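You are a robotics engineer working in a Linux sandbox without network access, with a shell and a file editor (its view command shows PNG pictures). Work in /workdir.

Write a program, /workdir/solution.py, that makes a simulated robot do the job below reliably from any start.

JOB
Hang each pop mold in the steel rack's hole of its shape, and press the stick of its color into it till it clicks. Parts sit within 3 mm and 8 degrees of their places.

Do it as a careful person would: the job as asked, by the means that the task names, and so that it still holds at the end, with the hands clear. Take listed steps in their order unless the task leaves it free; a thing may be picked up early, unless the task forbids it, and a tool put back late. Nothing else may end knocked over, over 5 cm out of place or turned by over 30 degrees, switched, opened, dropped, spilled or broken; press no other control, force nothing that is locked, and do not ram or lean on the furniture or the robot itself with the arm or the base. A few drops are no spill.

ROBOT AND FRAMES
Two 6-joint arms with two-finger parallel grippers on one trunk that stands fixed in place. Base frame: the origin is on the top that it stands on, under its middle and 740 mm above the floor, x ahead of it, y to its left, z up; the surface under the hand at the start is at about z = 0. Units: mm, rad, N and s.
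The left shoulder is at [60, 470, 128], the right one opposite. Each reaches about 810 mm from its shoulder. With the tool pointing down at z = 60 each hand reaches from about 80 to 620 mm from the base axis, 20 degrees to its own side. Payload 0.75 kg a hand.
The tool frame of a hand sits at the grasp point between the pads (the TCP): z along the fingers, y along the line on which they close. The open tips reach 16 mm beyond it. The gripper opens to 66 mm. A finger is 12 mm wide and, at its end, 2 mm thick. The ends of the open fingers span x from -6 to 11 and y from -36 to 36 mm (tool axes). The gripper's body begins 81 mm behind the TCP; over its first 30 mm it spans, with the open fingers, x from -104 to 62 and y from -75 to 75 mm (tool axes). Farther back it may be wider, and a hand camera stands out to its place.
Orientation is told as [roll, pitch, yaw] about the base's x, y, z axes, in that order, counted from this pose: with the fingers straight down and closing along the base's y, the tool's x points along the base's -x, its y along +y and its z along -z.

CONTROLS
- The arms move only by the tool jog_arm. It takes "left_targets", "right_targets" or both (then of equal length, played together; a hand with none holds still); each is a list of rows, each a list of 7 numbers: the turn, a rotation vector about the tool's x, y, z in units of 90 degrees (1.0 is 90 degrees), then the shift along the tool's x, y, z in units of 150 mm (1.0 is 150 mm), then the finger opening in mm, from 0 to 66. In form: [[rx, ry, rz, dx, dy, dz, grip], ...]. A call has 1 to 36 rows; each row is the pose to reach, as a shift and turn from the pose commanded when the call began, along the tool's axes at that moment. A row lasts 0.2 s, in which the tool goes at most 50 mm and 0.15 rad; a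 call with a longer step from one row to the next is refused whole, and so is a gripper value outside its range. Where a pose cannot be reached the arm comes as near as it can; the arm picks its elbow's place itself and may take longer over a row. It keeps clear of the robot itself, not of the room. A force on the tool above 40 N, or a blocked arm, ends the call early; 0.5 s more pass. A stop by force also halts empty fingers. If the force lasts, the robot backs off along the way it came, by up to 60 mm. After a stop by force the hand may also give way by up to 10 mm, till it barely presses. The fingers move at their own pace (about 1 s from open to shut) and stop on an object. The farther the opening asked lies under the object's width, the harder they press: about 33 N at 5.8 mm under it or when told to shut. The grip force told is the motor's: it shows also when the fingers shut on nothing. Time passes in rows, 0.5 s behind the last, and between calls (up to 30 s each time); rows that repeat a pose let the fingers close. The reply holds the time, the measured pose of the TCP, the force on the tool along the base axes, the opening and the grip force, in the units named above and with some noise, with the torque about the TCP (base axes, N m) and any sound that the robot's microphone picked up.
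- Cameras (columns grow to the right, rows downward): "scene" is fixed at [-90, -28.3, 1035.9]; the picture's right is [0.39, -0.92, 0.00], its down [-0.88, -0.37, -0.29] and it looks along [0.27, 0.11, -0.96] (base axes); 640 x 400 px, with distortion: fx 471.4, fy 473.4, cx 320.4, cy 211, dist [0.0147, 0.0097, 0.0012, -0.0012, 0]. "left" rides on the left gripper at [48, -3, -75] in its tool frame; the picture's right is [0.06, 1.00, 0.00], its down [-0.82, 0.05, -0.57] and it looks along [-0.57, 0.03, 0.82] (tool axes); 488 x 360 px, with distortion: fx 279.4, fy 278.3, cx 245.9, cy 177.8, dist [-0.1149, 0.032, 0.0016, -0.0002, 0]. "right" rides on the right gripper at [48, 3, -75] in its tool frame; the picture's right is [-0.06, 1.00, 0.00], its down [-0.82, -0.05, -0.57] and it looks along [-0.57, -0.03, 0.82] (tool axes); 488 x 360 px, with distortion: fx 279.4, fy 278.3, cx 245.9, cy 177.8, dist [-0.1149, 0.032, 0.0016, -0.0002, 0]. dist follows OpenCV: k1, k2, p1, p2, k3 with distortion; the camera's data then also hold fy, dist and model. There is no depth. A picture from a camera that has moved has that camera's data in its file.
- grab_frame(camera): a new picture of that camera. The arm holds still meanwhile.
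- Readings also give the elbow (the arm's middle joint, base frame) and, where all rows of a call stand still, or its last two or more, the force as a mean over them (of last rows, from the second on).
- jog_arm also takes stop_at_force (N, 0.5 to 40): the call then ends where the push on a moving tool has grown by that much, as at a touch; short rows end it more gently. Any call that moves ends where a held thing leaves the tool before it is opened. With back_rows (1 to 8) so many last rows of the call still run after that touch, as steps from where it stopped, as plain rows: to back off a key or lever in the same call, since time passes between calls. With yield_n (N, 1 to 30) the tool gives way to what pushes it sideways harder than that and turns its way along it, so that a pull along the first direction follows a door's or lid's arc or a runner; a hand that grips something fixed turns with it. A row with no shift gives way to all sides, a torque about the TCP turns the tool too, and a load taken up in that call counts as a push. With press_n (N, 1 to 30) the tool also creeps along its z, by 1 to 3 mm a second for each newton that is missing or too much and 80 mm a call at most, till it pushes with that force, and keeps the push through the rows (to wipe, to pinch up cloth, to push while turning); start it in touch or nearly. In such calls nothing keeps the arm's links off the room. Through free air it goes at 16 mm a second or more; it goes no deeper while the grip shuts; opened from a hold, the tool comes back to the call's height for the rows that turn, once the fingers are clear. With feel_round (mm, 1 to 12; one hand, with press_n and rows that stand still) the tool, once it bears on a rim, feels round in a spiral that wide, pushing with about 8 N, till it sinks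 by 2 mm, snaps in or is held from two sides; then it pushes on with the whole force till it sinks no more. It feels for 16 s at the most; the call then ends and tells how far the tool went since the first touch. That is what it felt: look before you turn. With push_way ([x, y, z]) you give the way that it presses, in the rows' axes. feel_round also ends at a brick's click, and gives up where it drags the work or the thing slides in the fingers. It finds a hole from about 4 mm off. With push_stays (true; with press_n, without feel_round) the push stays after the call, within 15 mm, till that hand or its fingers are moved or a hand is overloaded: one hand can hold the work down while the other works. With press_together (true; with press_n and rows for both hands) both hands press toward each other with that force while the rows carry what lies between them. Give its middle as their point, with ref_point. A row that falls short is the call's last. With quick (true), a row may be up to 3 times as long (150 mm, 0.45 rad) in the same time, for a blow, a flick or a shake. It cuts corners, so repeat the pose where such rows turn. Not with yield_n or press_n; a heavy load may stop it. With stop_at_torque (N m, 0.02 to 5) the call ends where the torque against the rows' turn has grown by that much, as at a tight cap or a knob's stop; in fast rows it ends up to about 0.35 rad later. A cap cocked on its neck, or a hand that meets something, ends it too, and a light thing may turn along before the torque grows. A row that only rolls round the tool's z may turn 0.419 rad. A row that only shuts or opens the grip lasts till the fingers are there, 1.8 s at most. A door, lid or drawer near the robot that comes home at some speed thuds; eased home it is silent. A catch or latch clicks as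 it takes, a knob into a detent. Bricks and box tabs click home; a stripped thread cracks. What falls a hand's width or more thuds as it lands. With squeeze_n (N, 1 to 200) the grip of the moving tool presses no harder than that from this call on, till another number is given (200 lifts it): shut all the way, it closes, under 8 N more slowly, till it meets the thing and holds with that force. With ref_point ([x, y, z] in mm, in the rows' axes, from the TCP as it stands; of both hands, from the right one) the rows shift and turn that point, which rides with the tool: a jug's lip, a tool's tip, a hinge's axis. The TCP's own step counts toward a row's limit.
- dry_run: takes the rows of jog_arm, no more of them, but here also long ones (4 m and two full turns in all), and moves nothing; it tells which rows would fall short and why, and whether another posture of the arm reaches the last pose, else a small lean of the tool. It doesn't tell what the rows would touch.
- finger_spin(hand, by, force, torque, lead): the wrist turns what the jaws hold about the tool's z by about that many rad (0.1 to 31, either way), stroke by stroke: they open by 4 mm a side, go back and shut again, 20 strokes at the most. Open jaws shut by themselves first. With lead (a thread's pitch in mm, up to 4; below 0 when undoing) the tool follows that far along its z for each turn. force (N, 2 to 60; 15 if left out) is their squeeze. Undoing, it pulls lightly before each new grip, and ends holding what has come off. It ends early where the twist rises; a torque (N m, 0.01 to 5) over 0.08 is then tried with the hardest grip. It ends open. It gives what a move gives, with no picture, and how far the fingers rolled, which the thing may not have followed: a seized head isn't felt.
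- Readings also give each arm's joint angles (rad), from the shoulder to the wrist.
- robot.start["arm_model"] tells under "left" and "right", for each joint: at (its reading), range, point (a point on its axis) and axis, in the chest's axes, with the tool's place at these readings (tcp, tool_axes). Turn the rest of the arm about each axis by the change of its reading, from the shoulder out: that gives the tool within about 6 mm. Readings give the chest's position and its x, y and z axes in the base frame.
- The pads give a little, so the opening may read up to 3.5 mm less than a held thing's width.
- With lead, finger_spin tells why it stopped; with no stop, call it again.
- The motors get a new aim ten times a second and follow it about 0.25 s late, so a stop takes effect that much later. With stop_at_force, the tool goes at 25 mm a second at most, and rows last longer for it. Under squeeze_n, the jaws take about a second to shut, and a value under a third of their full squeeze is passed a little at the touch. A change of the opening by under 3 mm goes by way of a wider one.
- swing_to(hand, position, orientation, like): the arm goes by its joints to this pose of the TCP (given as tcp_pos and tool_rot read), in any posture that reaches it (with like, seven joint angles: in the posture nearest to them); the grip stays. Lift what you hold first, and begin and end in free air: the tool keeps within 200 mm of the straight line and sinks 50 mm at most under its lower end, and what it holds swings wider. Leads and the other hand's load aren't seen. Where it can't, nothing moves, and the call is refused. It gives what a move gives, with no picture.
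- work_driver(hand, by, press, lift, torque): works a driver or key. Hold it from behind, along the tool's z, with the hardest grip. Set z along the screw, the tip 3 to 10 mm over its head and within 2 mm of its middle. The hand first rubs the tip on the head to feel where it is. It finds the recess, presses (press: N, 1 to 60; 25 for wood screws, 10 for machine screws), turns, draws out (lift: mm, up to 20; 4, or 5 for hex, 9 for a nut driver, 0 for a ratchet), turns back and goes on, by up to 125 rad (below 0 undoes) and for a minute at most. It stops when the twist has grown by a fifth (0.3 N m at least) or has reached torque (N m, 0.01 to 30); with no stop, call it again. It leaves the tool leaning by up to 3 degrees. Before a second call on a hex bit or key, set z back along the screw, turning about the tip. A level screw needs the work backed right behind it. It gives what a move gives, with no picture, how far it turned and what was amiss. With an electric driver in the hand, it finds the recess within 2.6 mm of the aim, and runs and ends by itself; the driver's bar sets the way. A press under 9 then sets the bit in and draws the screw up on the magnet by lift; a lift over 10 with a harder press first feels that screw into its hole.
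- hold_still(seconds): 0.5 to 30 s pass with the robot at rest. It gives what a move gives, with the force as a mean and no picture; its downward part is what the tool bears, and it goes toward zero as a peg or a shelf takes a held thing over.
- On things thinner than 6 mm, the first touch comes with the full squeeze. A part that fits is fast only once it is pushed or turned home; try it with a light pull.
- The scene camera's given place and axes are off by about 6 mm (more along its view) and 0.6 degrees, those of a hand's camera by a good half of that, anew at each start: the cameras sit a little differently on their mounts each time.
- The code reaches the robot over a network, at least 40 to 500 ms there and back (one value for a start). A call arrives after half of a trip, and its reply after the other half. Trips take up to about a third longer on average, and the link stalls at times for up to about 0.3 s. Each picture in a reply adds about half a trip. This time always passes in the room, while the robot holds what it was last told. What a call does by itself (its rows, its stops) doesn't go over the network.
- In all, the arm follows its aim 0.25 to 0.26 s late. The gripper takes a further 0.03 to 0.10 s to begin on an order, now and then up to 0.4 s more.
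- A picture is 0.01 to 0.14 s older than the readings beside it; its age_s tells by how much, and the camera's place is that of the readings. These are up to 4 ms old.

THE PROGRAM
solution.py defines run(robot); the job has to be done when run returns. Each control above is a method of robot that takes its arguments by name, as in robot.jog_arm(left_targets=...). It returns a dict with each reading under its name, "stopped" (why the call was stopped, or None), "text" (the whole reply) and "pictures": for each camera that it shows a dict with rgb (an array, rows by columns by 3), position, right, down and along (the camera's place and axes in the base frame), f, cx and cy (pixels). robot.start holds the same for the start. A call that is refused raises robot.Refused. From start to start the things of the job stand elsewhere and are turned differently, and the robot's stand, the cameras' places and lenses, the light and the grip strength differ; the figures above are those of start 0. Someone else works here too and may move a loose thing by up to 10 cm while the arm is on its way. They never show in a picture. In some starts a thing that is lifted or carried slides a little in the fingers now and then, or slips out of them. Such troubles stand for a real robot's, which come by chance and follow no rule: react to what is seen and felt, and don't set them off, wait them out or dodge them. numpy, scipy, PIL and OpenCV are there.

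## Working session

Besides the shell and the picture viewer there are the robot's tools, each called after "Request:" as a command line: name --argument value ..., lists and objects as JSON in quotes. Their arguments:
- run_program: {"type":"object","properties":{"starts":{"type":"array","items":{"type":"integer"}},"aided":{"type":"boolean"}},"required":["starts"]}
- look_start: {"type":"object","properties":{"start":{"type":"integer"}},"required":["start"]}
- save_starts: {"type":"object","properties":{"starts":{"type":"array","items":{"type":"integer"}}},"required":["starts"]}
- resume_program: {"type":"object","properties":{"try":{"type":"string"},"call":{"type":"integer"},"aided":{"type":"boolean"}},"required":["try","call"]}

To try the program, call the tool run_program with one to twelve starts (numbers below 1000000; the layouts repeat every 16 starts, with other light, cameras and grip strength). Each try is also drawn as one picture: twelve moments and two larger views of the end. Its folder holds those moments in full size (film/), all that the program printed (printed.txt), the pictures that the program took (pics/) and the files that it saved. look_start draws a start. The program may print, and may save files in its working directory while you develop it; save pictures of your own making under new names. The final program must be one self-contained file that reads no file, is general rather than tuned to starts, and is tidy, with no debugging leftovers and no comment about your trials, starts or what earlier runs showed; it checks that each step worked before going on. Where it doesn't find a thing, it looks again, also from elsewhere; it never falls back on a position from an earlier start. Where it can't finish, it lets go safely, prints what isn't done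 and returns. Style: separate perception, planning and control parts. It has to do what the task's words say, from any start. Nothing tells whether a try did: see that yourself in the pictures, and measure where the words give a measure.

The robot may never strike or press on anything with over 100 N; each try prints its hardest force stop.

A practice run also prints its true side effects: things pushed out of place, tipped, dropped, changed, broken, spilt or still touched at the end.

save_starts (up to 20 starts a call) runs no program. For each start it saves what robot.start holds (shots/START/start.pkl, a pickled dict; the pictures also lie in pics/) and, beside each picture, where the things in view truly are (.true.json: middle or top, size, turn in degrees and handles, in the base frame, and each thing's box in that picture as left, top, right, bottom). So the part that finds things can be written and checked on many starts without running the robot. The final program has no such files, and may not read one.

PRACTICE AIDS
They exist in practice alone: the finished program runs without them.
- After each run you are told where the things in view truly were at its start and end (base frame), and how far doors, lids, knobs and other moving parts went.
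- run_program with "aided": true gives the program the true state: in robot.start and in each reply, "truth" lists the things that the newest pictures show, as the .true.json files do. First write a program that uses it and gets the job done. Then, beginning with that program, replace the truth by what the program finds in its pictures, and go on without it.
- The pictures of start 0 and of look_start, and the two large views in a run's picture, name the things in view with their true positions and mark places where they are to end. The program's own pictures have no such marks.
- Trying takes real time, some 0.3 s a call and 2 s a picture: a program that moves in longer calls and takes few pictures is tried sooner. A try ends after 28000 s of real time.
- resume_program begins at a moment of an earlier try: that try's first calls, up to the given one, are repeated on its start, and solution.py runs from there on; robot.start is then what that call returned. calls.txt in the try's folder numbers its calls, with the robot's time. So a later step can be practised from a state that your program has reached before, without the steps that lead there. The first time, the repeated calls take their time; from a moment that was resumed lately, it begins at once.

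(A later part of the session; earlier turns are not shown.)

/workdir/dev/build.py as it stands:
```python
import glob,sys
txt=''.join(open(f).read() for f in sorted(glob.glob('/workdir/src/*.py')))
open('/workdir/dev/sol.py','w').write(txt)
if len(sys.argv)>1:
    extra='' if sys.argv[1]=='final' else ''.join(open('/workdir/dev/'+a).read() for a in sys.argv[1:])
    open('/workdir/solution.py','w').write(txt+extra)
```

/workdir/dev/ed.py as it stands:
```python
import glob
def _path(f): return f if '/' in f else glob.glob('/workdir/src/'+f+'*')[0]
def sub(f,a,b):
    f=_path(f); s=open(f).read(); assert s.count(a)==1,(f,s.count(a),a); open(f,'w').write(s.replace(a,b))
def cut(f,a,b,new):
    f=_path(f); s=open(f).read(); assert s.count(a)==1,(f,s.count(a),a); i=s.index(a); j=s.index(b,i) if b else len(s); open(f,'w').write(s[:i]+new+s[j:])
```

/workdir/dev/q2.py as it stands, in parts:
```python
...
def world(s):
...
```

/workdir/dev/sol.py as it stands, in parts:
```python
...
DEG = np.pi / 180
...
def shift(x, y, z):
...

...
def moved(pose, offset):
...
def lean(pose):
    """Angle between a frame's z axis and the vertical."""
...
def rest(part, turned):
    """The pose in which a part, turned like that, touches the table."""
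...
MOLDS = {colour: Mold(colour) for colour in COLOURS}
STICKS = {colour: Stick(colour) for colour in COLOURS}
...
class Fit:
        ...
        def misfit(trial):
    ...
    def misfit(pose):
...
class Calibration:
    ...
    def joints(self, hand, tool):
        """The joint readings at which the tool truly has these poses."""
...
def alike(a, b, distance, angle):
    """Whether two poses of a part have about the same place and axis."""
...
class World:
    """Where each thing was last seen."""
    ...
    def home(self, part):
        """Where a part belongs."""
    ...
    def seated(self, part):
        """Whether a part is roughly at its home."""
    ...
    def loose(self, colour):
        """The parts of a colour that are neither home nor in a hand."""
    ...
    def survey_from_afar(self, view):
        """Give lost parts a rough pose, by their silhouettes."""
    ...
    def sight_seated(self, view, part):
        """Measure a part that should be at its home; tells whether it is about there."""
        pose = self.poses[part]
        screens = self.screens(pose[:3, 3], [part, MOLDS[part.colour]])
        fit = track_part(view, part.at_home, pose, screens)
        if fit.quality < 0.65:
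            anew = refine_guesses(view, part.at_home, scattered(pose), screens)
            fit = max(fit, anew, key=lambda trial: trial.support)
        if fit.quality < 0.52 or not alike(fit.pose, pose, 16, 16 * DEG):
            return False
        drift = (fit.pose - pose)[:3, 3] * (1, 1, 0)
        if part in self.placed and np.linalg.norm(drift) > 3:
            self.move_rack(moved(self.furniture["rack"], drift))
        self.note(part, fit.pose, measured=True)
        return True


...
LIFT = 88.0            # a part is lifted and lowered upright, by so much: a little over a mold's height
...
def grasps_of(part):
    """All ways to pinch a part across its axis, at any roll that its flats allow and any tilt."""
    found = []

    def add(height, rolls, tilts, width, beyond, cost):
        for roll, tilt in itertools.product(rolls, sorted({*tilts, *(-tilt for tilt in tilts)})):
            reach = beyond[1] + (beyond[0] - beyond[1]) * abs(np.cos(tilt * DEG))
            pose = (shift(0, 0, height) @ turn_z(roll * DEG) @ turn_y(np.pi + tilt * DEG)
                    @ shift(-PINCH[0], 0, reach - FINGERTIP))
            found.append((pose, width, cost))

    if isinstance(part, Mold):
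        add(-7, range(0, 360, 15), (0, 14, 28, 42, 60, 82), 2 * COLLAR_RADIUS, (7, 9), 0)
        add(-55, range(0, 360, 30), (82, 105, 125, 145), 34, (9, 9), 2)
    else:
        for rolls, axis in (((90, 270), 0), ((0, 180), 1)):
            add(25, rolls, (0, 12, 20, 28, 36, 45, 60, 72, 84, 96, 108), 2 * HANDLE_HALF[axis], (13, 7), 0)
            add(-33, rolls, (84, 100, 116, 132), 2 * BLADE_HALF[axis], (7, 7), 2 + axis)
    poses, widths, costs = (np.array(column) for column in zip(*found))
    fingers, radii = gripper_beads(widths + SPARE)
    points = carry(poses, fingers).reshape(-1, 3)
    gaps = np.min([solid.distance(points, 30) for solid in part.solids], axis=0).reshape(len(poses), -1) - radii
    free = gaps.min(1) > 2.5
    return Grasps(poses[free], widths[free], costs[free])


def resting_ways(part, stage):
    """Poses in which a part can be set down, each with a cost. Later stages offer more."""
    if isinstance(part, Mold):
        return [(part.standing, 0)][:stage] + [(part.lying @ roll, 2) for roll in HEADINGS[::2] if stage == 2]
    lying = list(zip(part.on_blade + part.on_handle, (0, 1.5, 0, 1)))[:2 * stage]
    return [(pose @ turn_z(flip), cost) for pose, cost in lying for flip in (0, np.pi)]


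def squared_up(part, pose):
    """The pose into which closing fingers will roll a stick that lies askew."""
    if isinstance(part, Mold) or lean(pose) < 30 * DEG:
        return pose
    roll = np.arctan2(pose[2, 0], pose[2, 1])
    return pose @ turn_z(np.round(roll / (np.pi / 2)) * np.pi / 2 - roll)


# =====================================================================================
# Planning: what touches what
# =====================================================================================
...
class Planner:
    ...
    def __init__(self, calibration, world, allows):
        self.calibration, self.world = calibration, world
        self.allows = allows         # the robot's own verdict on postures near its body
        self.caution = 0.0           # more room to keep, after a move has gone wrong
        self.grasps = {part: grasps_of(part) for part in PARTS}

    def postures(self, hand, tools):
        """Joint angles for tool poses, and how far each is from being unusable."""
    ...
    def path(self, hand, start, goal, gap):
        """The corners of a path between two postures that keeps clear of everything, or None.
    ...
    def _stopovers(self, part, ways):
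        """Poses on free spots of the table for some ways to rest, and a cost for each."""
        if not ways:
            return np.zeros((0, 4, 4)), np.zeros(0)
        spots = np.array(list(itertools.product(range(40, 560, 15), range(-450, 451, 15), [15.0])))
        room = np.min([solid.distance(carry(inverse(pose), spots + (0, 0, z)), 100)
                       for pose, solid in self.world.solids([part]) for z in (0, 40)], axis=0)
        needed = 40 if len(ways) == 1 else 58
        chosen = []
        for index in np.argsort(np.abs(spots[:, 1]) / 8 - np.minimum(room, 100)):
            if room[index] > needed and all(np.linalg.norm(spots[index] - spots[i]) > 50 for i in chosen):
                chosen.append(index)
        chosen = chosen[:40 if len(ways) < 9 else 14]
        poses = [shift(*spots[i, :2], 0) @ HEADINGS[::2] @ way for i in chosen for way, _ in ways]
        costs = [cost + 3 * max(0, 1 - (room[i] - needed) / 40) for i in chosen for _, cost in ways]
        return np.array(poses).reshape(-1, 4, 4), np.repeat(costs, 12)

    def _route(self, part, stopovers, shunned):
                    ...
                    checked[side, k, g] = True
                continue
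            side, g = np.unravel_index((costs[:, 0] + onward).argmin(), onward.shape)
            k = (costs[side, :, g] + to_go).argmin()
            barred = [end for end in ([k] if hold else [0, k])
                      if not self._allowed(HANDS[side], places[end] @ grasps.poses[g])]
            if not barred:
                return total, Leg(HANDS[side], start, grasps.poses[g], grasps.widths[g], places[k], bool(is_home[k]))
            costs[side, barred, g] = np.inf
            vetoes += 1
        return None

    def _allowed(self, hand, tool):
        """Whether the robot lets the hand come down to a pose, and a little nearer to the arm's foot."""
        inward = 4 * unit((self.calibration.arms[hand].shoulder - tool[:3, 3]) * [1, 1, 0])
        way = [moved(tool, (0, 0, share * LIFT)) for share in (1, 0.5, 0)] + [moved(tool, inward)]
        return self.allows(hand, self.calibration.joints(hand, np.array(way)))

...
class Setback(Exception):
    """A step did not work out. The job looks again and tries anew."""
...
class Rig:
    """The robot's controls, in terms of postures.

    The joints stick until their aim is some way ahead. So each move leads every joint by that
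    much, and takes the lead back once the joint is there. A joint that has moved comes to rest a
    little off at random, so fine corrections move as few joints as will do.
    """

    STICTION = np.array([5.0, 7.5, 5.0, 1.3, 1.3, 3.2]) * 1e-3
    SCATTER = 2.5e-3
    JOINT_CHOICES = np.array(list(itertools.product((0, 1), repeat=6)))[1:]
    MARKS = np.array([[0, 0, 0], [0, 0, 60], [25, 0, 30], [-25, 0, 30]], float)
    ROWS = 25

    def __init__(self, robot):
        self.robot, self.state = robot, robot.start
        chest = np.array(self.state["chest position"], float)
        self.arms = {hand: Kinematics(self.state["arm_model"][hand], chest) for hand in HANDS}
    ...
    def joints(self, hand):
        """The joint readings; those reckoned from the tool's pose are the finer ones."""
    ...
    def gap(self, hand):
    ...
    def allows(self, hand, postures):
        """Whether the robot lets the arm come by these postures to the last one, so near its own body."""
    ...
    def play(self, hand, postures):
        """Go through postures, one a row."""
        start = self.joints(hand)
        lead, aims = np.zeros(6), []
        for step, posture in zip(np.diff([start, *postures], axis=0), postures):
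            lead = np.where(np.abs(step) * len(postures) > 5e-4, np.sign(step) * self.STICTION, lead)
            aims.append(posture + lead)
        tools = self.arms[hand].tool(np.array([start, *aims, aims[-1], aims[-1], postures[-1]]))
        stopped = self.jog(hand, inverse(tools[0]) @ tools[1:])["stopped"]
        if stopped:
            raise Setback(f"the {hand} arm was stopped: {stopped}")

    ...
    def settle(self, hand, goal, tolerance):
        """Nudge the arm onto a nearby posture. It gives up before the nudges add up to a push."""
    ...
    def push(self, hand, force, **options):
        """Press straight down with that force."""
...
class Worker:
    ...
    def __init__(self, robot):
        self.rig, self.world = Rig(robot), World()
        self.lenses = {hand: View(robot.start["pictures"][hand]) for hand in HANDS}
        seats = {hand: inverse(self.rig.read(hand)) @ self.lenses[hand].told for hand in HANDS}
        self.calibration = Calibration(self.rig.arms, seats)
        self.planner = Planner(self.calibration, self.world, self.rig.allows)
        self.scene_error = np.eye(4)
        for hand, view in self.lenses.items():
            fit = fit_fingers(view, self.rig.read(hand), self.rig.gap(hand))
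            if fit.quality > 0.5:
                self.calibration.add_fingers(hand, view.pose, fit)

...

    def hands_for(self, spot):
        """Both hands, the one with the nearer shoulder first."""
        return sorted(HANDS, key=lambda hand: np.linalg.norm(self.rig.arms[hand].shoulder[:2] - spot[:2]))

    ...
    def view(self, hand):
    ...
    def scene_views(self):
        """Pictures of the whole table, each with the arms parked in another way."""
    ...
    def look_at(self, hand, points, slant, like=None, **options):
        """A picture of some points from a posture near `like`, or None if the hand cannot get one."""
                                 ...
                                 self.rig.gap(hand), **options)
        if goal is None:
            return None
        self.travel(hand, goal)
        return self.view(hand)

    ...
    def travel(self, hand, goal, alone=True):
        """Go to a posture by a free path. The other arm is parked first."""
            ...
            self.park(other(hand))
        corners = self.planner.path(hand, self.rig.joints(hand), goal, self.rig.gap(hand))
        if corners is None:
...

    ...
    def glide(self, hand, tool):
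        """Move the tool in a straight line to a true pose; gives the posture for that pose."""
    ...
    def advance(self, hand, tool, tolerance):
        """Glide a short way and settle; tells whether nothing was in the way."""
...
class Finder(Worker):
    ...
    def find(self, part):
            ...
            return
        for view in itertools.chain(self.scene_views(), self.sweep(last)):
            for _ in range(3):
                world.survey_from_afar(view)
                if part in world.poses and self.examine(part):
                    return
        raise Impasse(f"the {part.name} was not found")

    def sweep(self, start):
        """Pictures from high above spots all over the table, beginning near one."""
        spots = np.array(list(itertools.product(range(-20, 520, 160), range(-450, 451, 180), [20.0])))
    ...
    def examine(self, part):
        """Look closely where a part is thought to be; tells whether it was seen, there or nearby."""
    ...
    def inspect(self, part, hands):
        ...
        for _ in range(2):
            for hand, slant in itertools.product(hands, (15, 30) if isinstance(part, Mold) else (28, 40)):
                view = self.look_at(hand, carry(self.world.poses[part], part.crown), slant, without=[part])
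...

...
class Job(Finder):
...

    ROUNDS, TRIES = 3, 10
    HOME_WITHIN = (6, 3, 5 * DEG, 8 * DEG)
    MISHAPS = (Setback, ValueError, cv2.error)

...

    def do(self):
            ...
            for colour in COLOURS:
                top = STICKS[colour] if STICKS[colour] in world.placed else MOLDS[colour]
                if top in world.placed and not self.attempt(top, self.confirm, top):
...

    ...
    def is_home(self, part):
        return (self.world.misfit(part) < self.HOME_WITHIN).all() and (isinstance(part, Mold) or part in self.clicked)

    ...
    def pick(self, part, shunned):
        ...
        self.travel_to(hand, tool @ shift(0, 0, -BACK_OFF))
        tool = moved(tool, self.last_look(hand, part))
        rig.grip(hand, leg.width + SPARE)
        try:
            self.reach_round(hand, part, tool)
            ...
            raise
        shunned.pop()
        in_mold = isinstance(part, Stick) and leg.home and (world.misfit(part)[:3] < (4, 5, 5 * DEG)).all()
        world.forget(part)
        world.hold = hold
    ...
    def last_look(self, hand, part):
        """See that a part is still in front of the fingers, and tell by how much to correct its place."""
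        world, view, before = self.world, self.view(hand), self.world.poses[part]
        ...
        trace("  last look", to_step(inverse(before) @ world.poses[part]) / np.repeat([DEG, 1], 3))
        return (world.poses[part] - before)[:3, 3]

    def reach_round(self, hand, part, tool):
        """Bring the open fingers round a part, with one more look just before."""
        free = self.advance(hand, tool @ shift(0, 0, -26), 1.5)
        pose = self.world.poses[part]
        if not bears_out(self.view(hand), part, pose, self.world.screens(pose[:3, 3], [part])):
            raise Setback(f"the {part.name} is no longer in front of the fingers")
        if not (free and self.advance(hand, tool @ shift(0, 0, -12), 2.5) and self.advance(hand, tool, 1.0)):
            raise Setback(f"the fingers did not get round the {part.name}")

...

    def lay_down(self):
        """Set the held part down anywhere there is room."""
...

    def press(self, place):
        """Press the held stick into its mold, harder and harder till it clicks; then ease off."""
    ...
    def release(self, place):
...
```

```bash
cd /workdir/dev && python3 - <<'EOF'
from ed import *
sub('f_','''        if fit.quality < 0.52 or not alike(fit.pose, pose, 16, 16 * DEG):
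            return False
''','''        if fit.quality < 0.52 or not alike(fit.pose, pose, 16, 16 * DEG) or (self.home(part) - fit.pose)[2, 3] > 8:
            return False
''')
sub('f_','np.linalg.norm(drift) > 3:','np.linalg.norm(drift) > 4:')
# planning
sub('g_','''def squared_up(part, pose):
    """The pose into which closing fingers will roll a stick that lies askew."""
    if isinstance(part, Mold) or lean(pose) < 30 * DEG:
        return pose
''','''def squared_up(part, pose):
    """A measured pose as plans take it: just on the table, and a stick rolled as closing fingers will roll it."""
    if (pose - rest(part, pose))[2, 3] < 4:
        pose = rest(part, pose)
    if isinstance(part, Mold) or lean(pose) < 30 * DEG:
        return pose
''')
sub('g_','''        self.allows = allows         # the robot's own verdict on postures near its body
''','''        self.allows = allows         # whether a hand can get from where it is to some postures
''')
sub('g_','range(40, 560, 15)','range(40, 500, 15)')
sub('g_','''            costs[side, barred, g] = np.inf
''','''            costs[side, barred] += 0.5
            costs[side, barred, g] = np.inf
''')
sub('g_','''        """Whether the robot lets the hand come down to a pose, and a little nearer to the arm's foot."""''','''        """Whether the hand can come down to a pose, and a little nearer to the arm's foot."""''')
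# control
sub('h_','''    STICTION = np.array([5.0, 7.5, 5.0, 1.3, 1.3, 3.2]) * 1e-3
''','''    STICTION = np.array([4.7, 0.0, 6.5, 1.3, 1.3, 3.2]) * 1e-3
    STICTION_PER_REACH = np.array([0, 2.2e-5, 0, 0, 0, 0])
''')
sub('h_','''        lead, aims = np.zeros(6), []
''','''        arm, start = self.arms[hand], self.joints(hand)
        reach = np.linalg.norm((arm.tool(postures[-1])[:3, 3] - arm.shoulder)[:2])
        lead, aims, stiction = np.zeros(6), [], self.STICTION + self.STICTION_PER_REACH * reach
''')
sub('h_','''        """Go through postures, one a row."""
        start = self.joints(hand)
''','''        """Go through postures, one a row."""
''')
sub('h_','np.sign(step) * self.STICTION, lead)','np.sign(step) * stiction, lead)')
sub('h_','tools = self.arms[hand].tool(np.array([start,','tools = arm.tool(np.array([start,')
# job
sub('i_','self.world, self.rig.allows)','self.world, self.can_reach)')
sub('i_','''    def hands_for(self, spot):''','''    def path_to(self, hand, goal):
        return self.planner.path(hand, self.rig.joints(hand), goal, self.rig.gap(hand))

    def can_reach(self, hand, postures):
        return self.rig.allows(hand, postures) and self.path_to(hand, postures[0]) is not None

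    def hands_for(self, spot):''')
sub('i_','''        if goal is None:
            return None
        self.travel(hand, goal)
        return self.view(hand)''','''        if goal is None or self.path_to(hand, goal) is None:
            return None
        self.travel(hand, goal)
        return self.view(hand)''')
sub('i_','corners = self.planner.path(hand, self.rig.joints(hand), goal, self.rig.gap(hand))','corners = self.path_to(hand, goal)')
sub('i_','''        for view in itertools.chain(self.scene_views(), self.sweep(last)):
            for _ in range(3):
                world.survey_from_afar(view)
                if part in world.poses and self.examine(part):
                    return
''','''        for view in itertools.chain(self.scene_views(), self.sweep(last)):
            for _ in range(3):
                world.survey_from_afar(view)
                for twin in world.loose(part.colour):
                    if part not in world.poses and twin in world.poses and twin not in world.measured:
                        self.examine(twin)           # from afar, one may have been taken for the other
                if part in world.poses and self.examine(part):
                    return
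''')
sub('i_','else (28, 40)):','else (42, 28)):')
sub('i_','''    HOME_WITHIN = (6, 3, 5 * DEG, 8 * DEG)
''','''    SEEN_WITHIN = {Mold: (6, 3, 5 * DEG, 8 * DEG), Stick: (8, 7, 8 * DEG, np.pi)}      # see World.misfit
''')
sub('i_','''        return (self.world.misfit(part) < self.HOME_WITHIN).all() and (isinstance(part, Mold) or part in self.clicked)''',
'''        """A mold is home if it is seen to be. A stick must also have clicked, which tells more than a picture can."""
        return self.fits(part) and (isinstance(part, Mold) or part in self.clicked)

    def fits(self, part):
        return (self.world.misfit(part) < self.SEEN_WITHIN[type(part)]).all()''')
sub('i_','top = STICKS[colour] if STICKS[colour] in world.placed else MOLDS[colour]','top = STICKS[colour] if world.seated(STICKS[colour]) else MOLDS[colour]')
sub('i_','''        tool = moved(tool, self.last_look(hand, part))
''','''        self.last_look(hand, part)
        tool = moved(tool, (world.poses[part] - leg.start)[:3, 3])
''')
sub('i_','''        shunned.pop()
        in_mold = isinstance(part, Stick) and leg.home and (world.misfit(part)[:3] < (4, 5, 5 * DEG)).all()
''','''        in_mold = isinstance(part, Stick) and leg.home and self.fits(part)
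''')
sub('i_','''        """See that a part is still in front of the fingers, and tell by how much to correct its place."""''','''        """See that a part is still in front of the fingers, and measure it from there."""''')
sub('i_','''        return (world.poses[part] - before)[:3, 3]

''','''
''')
sub('i_','''        free = self.advance(hand, tool @ shift(0, 0, -26), 1.5)
''','''        self.rig.settle(hand, self.glide(hand, tool @ shift(0, 0, -26)), 1.5)
''')
sub('i_','if not (free and self.advance(hand, tool @ shift(0, 0, -12), 2.5) and self.advance(hand, tool, 1.0)):','if not (self.advance(hand, tool @ shift(0, 0, -12), 1.6) and self.advance(hand, tool, 1.0)):')
cut('i_','''        if isinstance(part, Mold):
            self.lower(place''','''    def lay_down(self):''','''        if isinstance(part, Mold):
            self.lower(place, ((70, 0.9), (57, 1.5), (42, 1.5), (27, 1.2), (13, 1.0), (0.5, 1.0)))
        else:
            self.lower(place, ((56, 1.5), (42, 1.6), (27, 1.6), (13, 1.2), (7.5, 0.5)))
            self.glide(hand, moved(place @ hold.grasp, (0, 0, 2)))
            self.press(place)
        self.release(place)

    def lower(self, place, stations):
        """Lower the held part to heights above a place, each within a tolerance; the first one is in free air.

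        It is lifted again if it meets anything.
        """
        hold = self.world.hold
        (height, tolerance), *rest_of_way = stations
        self.rig.settle(hold.hand, self.glide(hold.hand, moved(place @ hold.grasp, (0, 0, height))), tolerance)
        for height, tolerance in rest_of_way:
            if not self.advance(hold.hand, moved(place @ hold.grasp, (0, 0, height)), tolerance):
                hold.refusals += 1
                self.glide(hold.hand, moved(place @ hold.grasp, (0, 0, LIFT)))
                raise Setback(f"the {hold.part.name} met something on its way down")

    def set_down(self, place):
        """Lower the held part till it touches the table, and let go."""
        hold = self.world.hold
        self.lower(place, ((48, 4), (30, 1.6)))
        for height, tolerance in ((14, 1.6), (0.5, 1.2)):
            if not self.advance(hold.hand, moved(place @ hold.grasp, (0, 0, height)), tolerance):
                self.rig.push(hold.hand, 1)
                break
        self.release(place)

''')
EOF
python3 build.py dbg.py && python3 names.py sol.py | grep -v "unused local"; cat q2.py
```

```text
unused globals ['run']
unused methods []
unknown attrs ['Refused', 'T', 'add', 'all', 'any', 'append', 'argmax', 'argmin', 'astype', 'clear', 'discard', 'dry_run', 'equations', 'get', 'grab_frame', 'index', 'items', 'jog_arm', 'max', 'mean', 'min', 'pop', 'ravel', 'remove', 'reshape', 'shape', 'sort', 'sum', 'tolist', 'update', 'values', 'x']
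long 294 121
long 1376 122
long 1453 122
# offline: planner feasibility with true poses (stick heading from the scene survey)
from off import *
import json
def T(s):
    D={}
    for c in ['scene','left','right']:
        for t in json.load(open(f'/workdir/shots/{s}/pics/000_{c}.true.json'))['things']: D[t['name'].replace(' pop','')]=t
    return D
def world(s):
    st=pickle.load(open(f'/workdir/shots/{s}/start.pkl','rb')); t=T(s); w=World(); v=View(st['pictures']['scene'])
    P=lambda n,z: shift(*t[n]['centre'][:2],z)@turn_z(t[n]['yaw']*DEG)
    w.furniture['rack']=P('steel mold rack',72)
    if 'drying block' in t: w.furniture['block']=P('drying block',52)
    w.furniture['leaflet']=P('ice leaflet',0)@shift(0,-96.5,0) if 'ice leaflet' in t else find_leaflet(v)
    for p in PARTS:
        if p.name not in t: continue
        x=t[p.name]; c=np.array(x['centre'])
        if x['tilt']<10: pose=P(p.name,82 if isinstance(p,Mold) else 58)
        else:
            base=p.lying if isinstance(p,Mold) else p.on_blade[0] if x['tilt']<90 else p.on_handle[x['tilt']<111]
            cands=[turn_z((x['yaw']+a)*DEG)@base for a in ((0,180) if x['tilt']>113 or x['tilt']<90 else range(0,360,20))]
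            cands=[moved(q,np.r_[c[:2]-carry(q,np.array([[0,0,-41. if isinstance(p,Mold) else -2]]))[0,:2],0]) for q in cands]
            own=v.mask(p.colour).astype(np.float32)*2-1
            pose=max(cands,key=lambda q:cv2.matchTemplate(np.pad(own,8),v.paint(np.zeros(own.shape,np.uint8),q,p.solids).astype(np.float32),cv2.TM_CCORR).max())
        w.note(p,pose,True)
    arms={h:Kinematics(st['arm_model'][h],np.array(st['chest position'])) for h in HANDS}
    cal=Calibration(arms,{h:inverse(readpose(st,h))@View(st['pictures'][h]).told for h in HANDS})
    return w,Planner(cal,w)
if __name__=='__main__':
  for s in map(int,sys.argv[1:]):
    w,pl=world(s); out=[]; t0=time.time()
    for p in PARTS:
        if p in w.poses:
            txt=p.name[0]+p.name.split()[1][0]+':'
            for _ in range(4):
                r=pl._route; costs=[]
                def spy(*a):
                    x=r(*a); costs.append(x[0] if x else np.inf); return x
                pl._route=spy; leg=pl.route(p); pl._route=r
                if leg is None: txt+='NONE'; break
                txt+=f"{leg.hand[0].upper()}{180-lean(leg.start@leg.grasp)/DEG:.0f}>{180-lean(leg.place@leg.grasp)/DEG:.0f}({min(costs):.0f})"
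                w.note(p,leg.place,True)
                if leg.home: break
            out.append(txt)
        w.note(p,w.home(p),True); w.placed.add(p)
    print(s,round(time.time()-t0),*out,flush=True)
```

```bash
cd /workdir/dev && python3 build.py dbg.py && grep -n "STICTION_PER_REACH\|SEEN_WITHIN\|def can_reach" sol.py | head && sed -i 's/Planner(cal,w)/Planner(cal,w,lambda h,q:True)/' q2.py && (timeout 500 python3 q2.py 0 1 2 3 4 5 6 7 > /tmp/a.txt 2>&1 & timeout 500 python3 q2.py 8 9 10 11 12 13 14 15 > /tmp/b.txt 2>&1; wait); cat /tmp/a.txt /tmp/b.txt; rm -f /workdir/runs/010_start{0,5}/log.pkl.bak
```

```text
1623:    STICTION_PER_REACH = np.array([0, 2.2e-5, 0, 0, 0, 0])
1688:        lead, aims, stiction = np.zeros(6), [], self.STICTION + self.STICTION_PER_REACH * reach
1780:    def can_reach(self, hand, postures):
2035:    SEEN_WITHIN = {Mold: (6, 3, 5 * DEG, 8 * DEG), Stick: (8, 7, 8 * DEG, np.pi)}      # see World.misfit
2111:        return (self.world.misfit(part) < self.SEEN_WITHIN[type(part)]).all()
0 52 pm:L0>0(2) rm:L28>28(4) om:L0>0(2) gm:L0>0(2) ym:L0>0(2) ps:R0>0(16)R20>33(8)R43>20(2) rs:L0>0(16)L20>33(8)L43>20(2) os:R20>33(8)L43>20(2) gs:R0>0(16)R20>33(8)L43>20(2) ys:R20>33(8)L43>20(2)
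1 21 pm:L28>28(4) rm:L14>14(2) om:L0>0(2) gm:L0>0(2) ym:L0>0(2) ps:R20>33(8)R43>20(2) rs:R0>0(16)R20>33(8)R43>20(2) os:R0>0(0) gs:R20>33(8)L43>20(2) ys:L20>33(8)L43>20(2)
2 22 pm:L0>0(2) rm:L0>0(2) om:L0>0(2) gm:L0>0(2) ym:L14>14(3) ps:R0>0(16)R20>33(8)L51>12(2) rs:R8>45(8)L43>20(2) os:L20>33(8)L43>20(2) gs:R20>33(8)L43>20(2) ys:R26>16(9)R48>20(2)
3 19 pm:L0>0(2) rm:L0>0(2) om:L0>0(2) gm:L0>0(2) ym:L14>14(2) ps:R16>16(16)R20>33(8)L43>20(2) rs:R32>21(8)L43>20(2) os:R10>32(16)L48>20(2) gs:R32>21(8)L43>20(2) ys:R20>33(8)R43>20(2)
4 11 pm:L0>0(2) rm:L0>0(2) om:L0>0(2) gm:L0>0(2) ym:L0>0(2) ps:R20>33(8)L43>20(2) rs:R20>33(8)L43>20(2) os:R20>20(2) gs:R20>33(8)L43>20(2) ys:R20>33(8)R43>20(2)
5 11 pm:L0>0(2) rm:L0>0(2) om:L0>0(2) gm:L0>0(2) ym:L28>28(4) ps:R36>36(3) rs:R32>21(8)L43>20(2) os:R32>21(8)R43>20(2) gs:L32>21(8)R43>20(2) ys:R20>33(8)R43>20(2)
6 15 pm:R14>14(2) rm:L14>14(2) om:L28>28(4) gm:L0>0(6)R0>0(2) ym:L0>0(6)R0>0(2) ps:R20>33(8)L43>20(2) rs:R20>33(8)R43>20(2) os:R0>0(0) gs:R20>33(8)R43>20(2) ys:R20>33(8)R43>20(2)
7 12 pm:L0>0(2) rm:L0>0(2) om:L0>0(2) gm:L0>0(2) ym:L0>0(2) ps:R20>33(8)L43>20(2) rs:R36>27(7)L43>20(2) os:R20>33(8)L43>20(2) gs:L35>28(2) ys:L20>33(8)L43>20(2)
8 41 pm:L0>0(2) rm:L0>0(2) om:L0>0(2) gm:L0>0(2) ym:L0>0(2) ps:R9>9(7)L43>20(2) rs:L51>12(3) gs:L0>0(16)L20>33(8)L43>20(2) ys:R0>0(16)R20>33(8)L43>20(2)
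9 25 pm:L14>14(2) rm:L14>14(3) om:L14>14(2) gm:L14>14(2) ym:L14>14(3) ps:R0>0(16)L20>33(8)R43>20(2) rs:R0>0(0) os:R0>0(16)R20>33(8)L43>20(2) gs:R9>9(8)R43>20(2) ys:R20>33(8)R43>20(2)
10 11 pm:L0>0(2) rm:L14>14(3) om:L14>14(2) gm:R14>14(2) ym:L0>0(6)R0>0(2) ps:R20>33(8)L43>20(2) rs:R20>33(8)L43>20(2) os:R20>33(8)R43>20(2) gs:R0>0(0) ys:R9>9(6)R43>20(2)
11 24 pm:L0>0(2) rm:L0>0(2) om:L14>14(3) gm:L28>28(5) ym:R0>0(2) ps:L10>32(16)R48>20(2) rs:R20>33(8)L43>20(2) os:R20>33(8)R43>20(2) gs:R16>16(17)R20>33(8)R43>20(2) ys:R13>28(9)R48>20(2)
12 18 pm:L14>14(2) rm:L14>14(2) om:L55>28(7) gm:L0>0(2) ym:L0>0(2) ps:R2>40(9)L48>20(2) rs:R28>28(2) os:R0>0(16)R20>33(8)R43>20(2) gs:R20>33(8)R43>20(2) ys:R20>33(8)R43>20(2)
13 55 pm:L0>0(2) rm:L0>0(2) om:L14>14(2) gm:L0>0(2) ym:L14>14(2) ps:R0>0(16)R20>33(8)L51>12(2) rs:R0>0(16)R20>33(8)L51>12(2) os:L0>0(16)L20>33(8)L43>20(2) gs:R0>0(16)R20>33(8)L43>20(2) ys:R8>45(9)R43>20(2)
14 23 pm:L42>42(6) rm:L28>28(4) om:L14>14(2) gm:L0>0(2) ym:R14>14(2) ps:R0>0(16)R20>33(8)R43>20(2) rs:R16>16(16)L20>33(8)R43>20(2) os:R0>0(16)R20>33(8)R43>20(2) gs:R8>45(9)L43>20(2) ys:R20>33(8)L43>20(2)
15 12 pm:L0>0(2) rm:L0>0(2) om:L0>0(2) gm:L14>14(2) ym:L28>28(4) ps:R10>32(16)R40>28(2) rs:R8>45(9)L43>20(2) os:R0>0(16)R20>33(8)R43>20(2) gs:R0>0(16)R20>33(8)R43>20(2) ys:R20>33(8)R43>20(2)
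```

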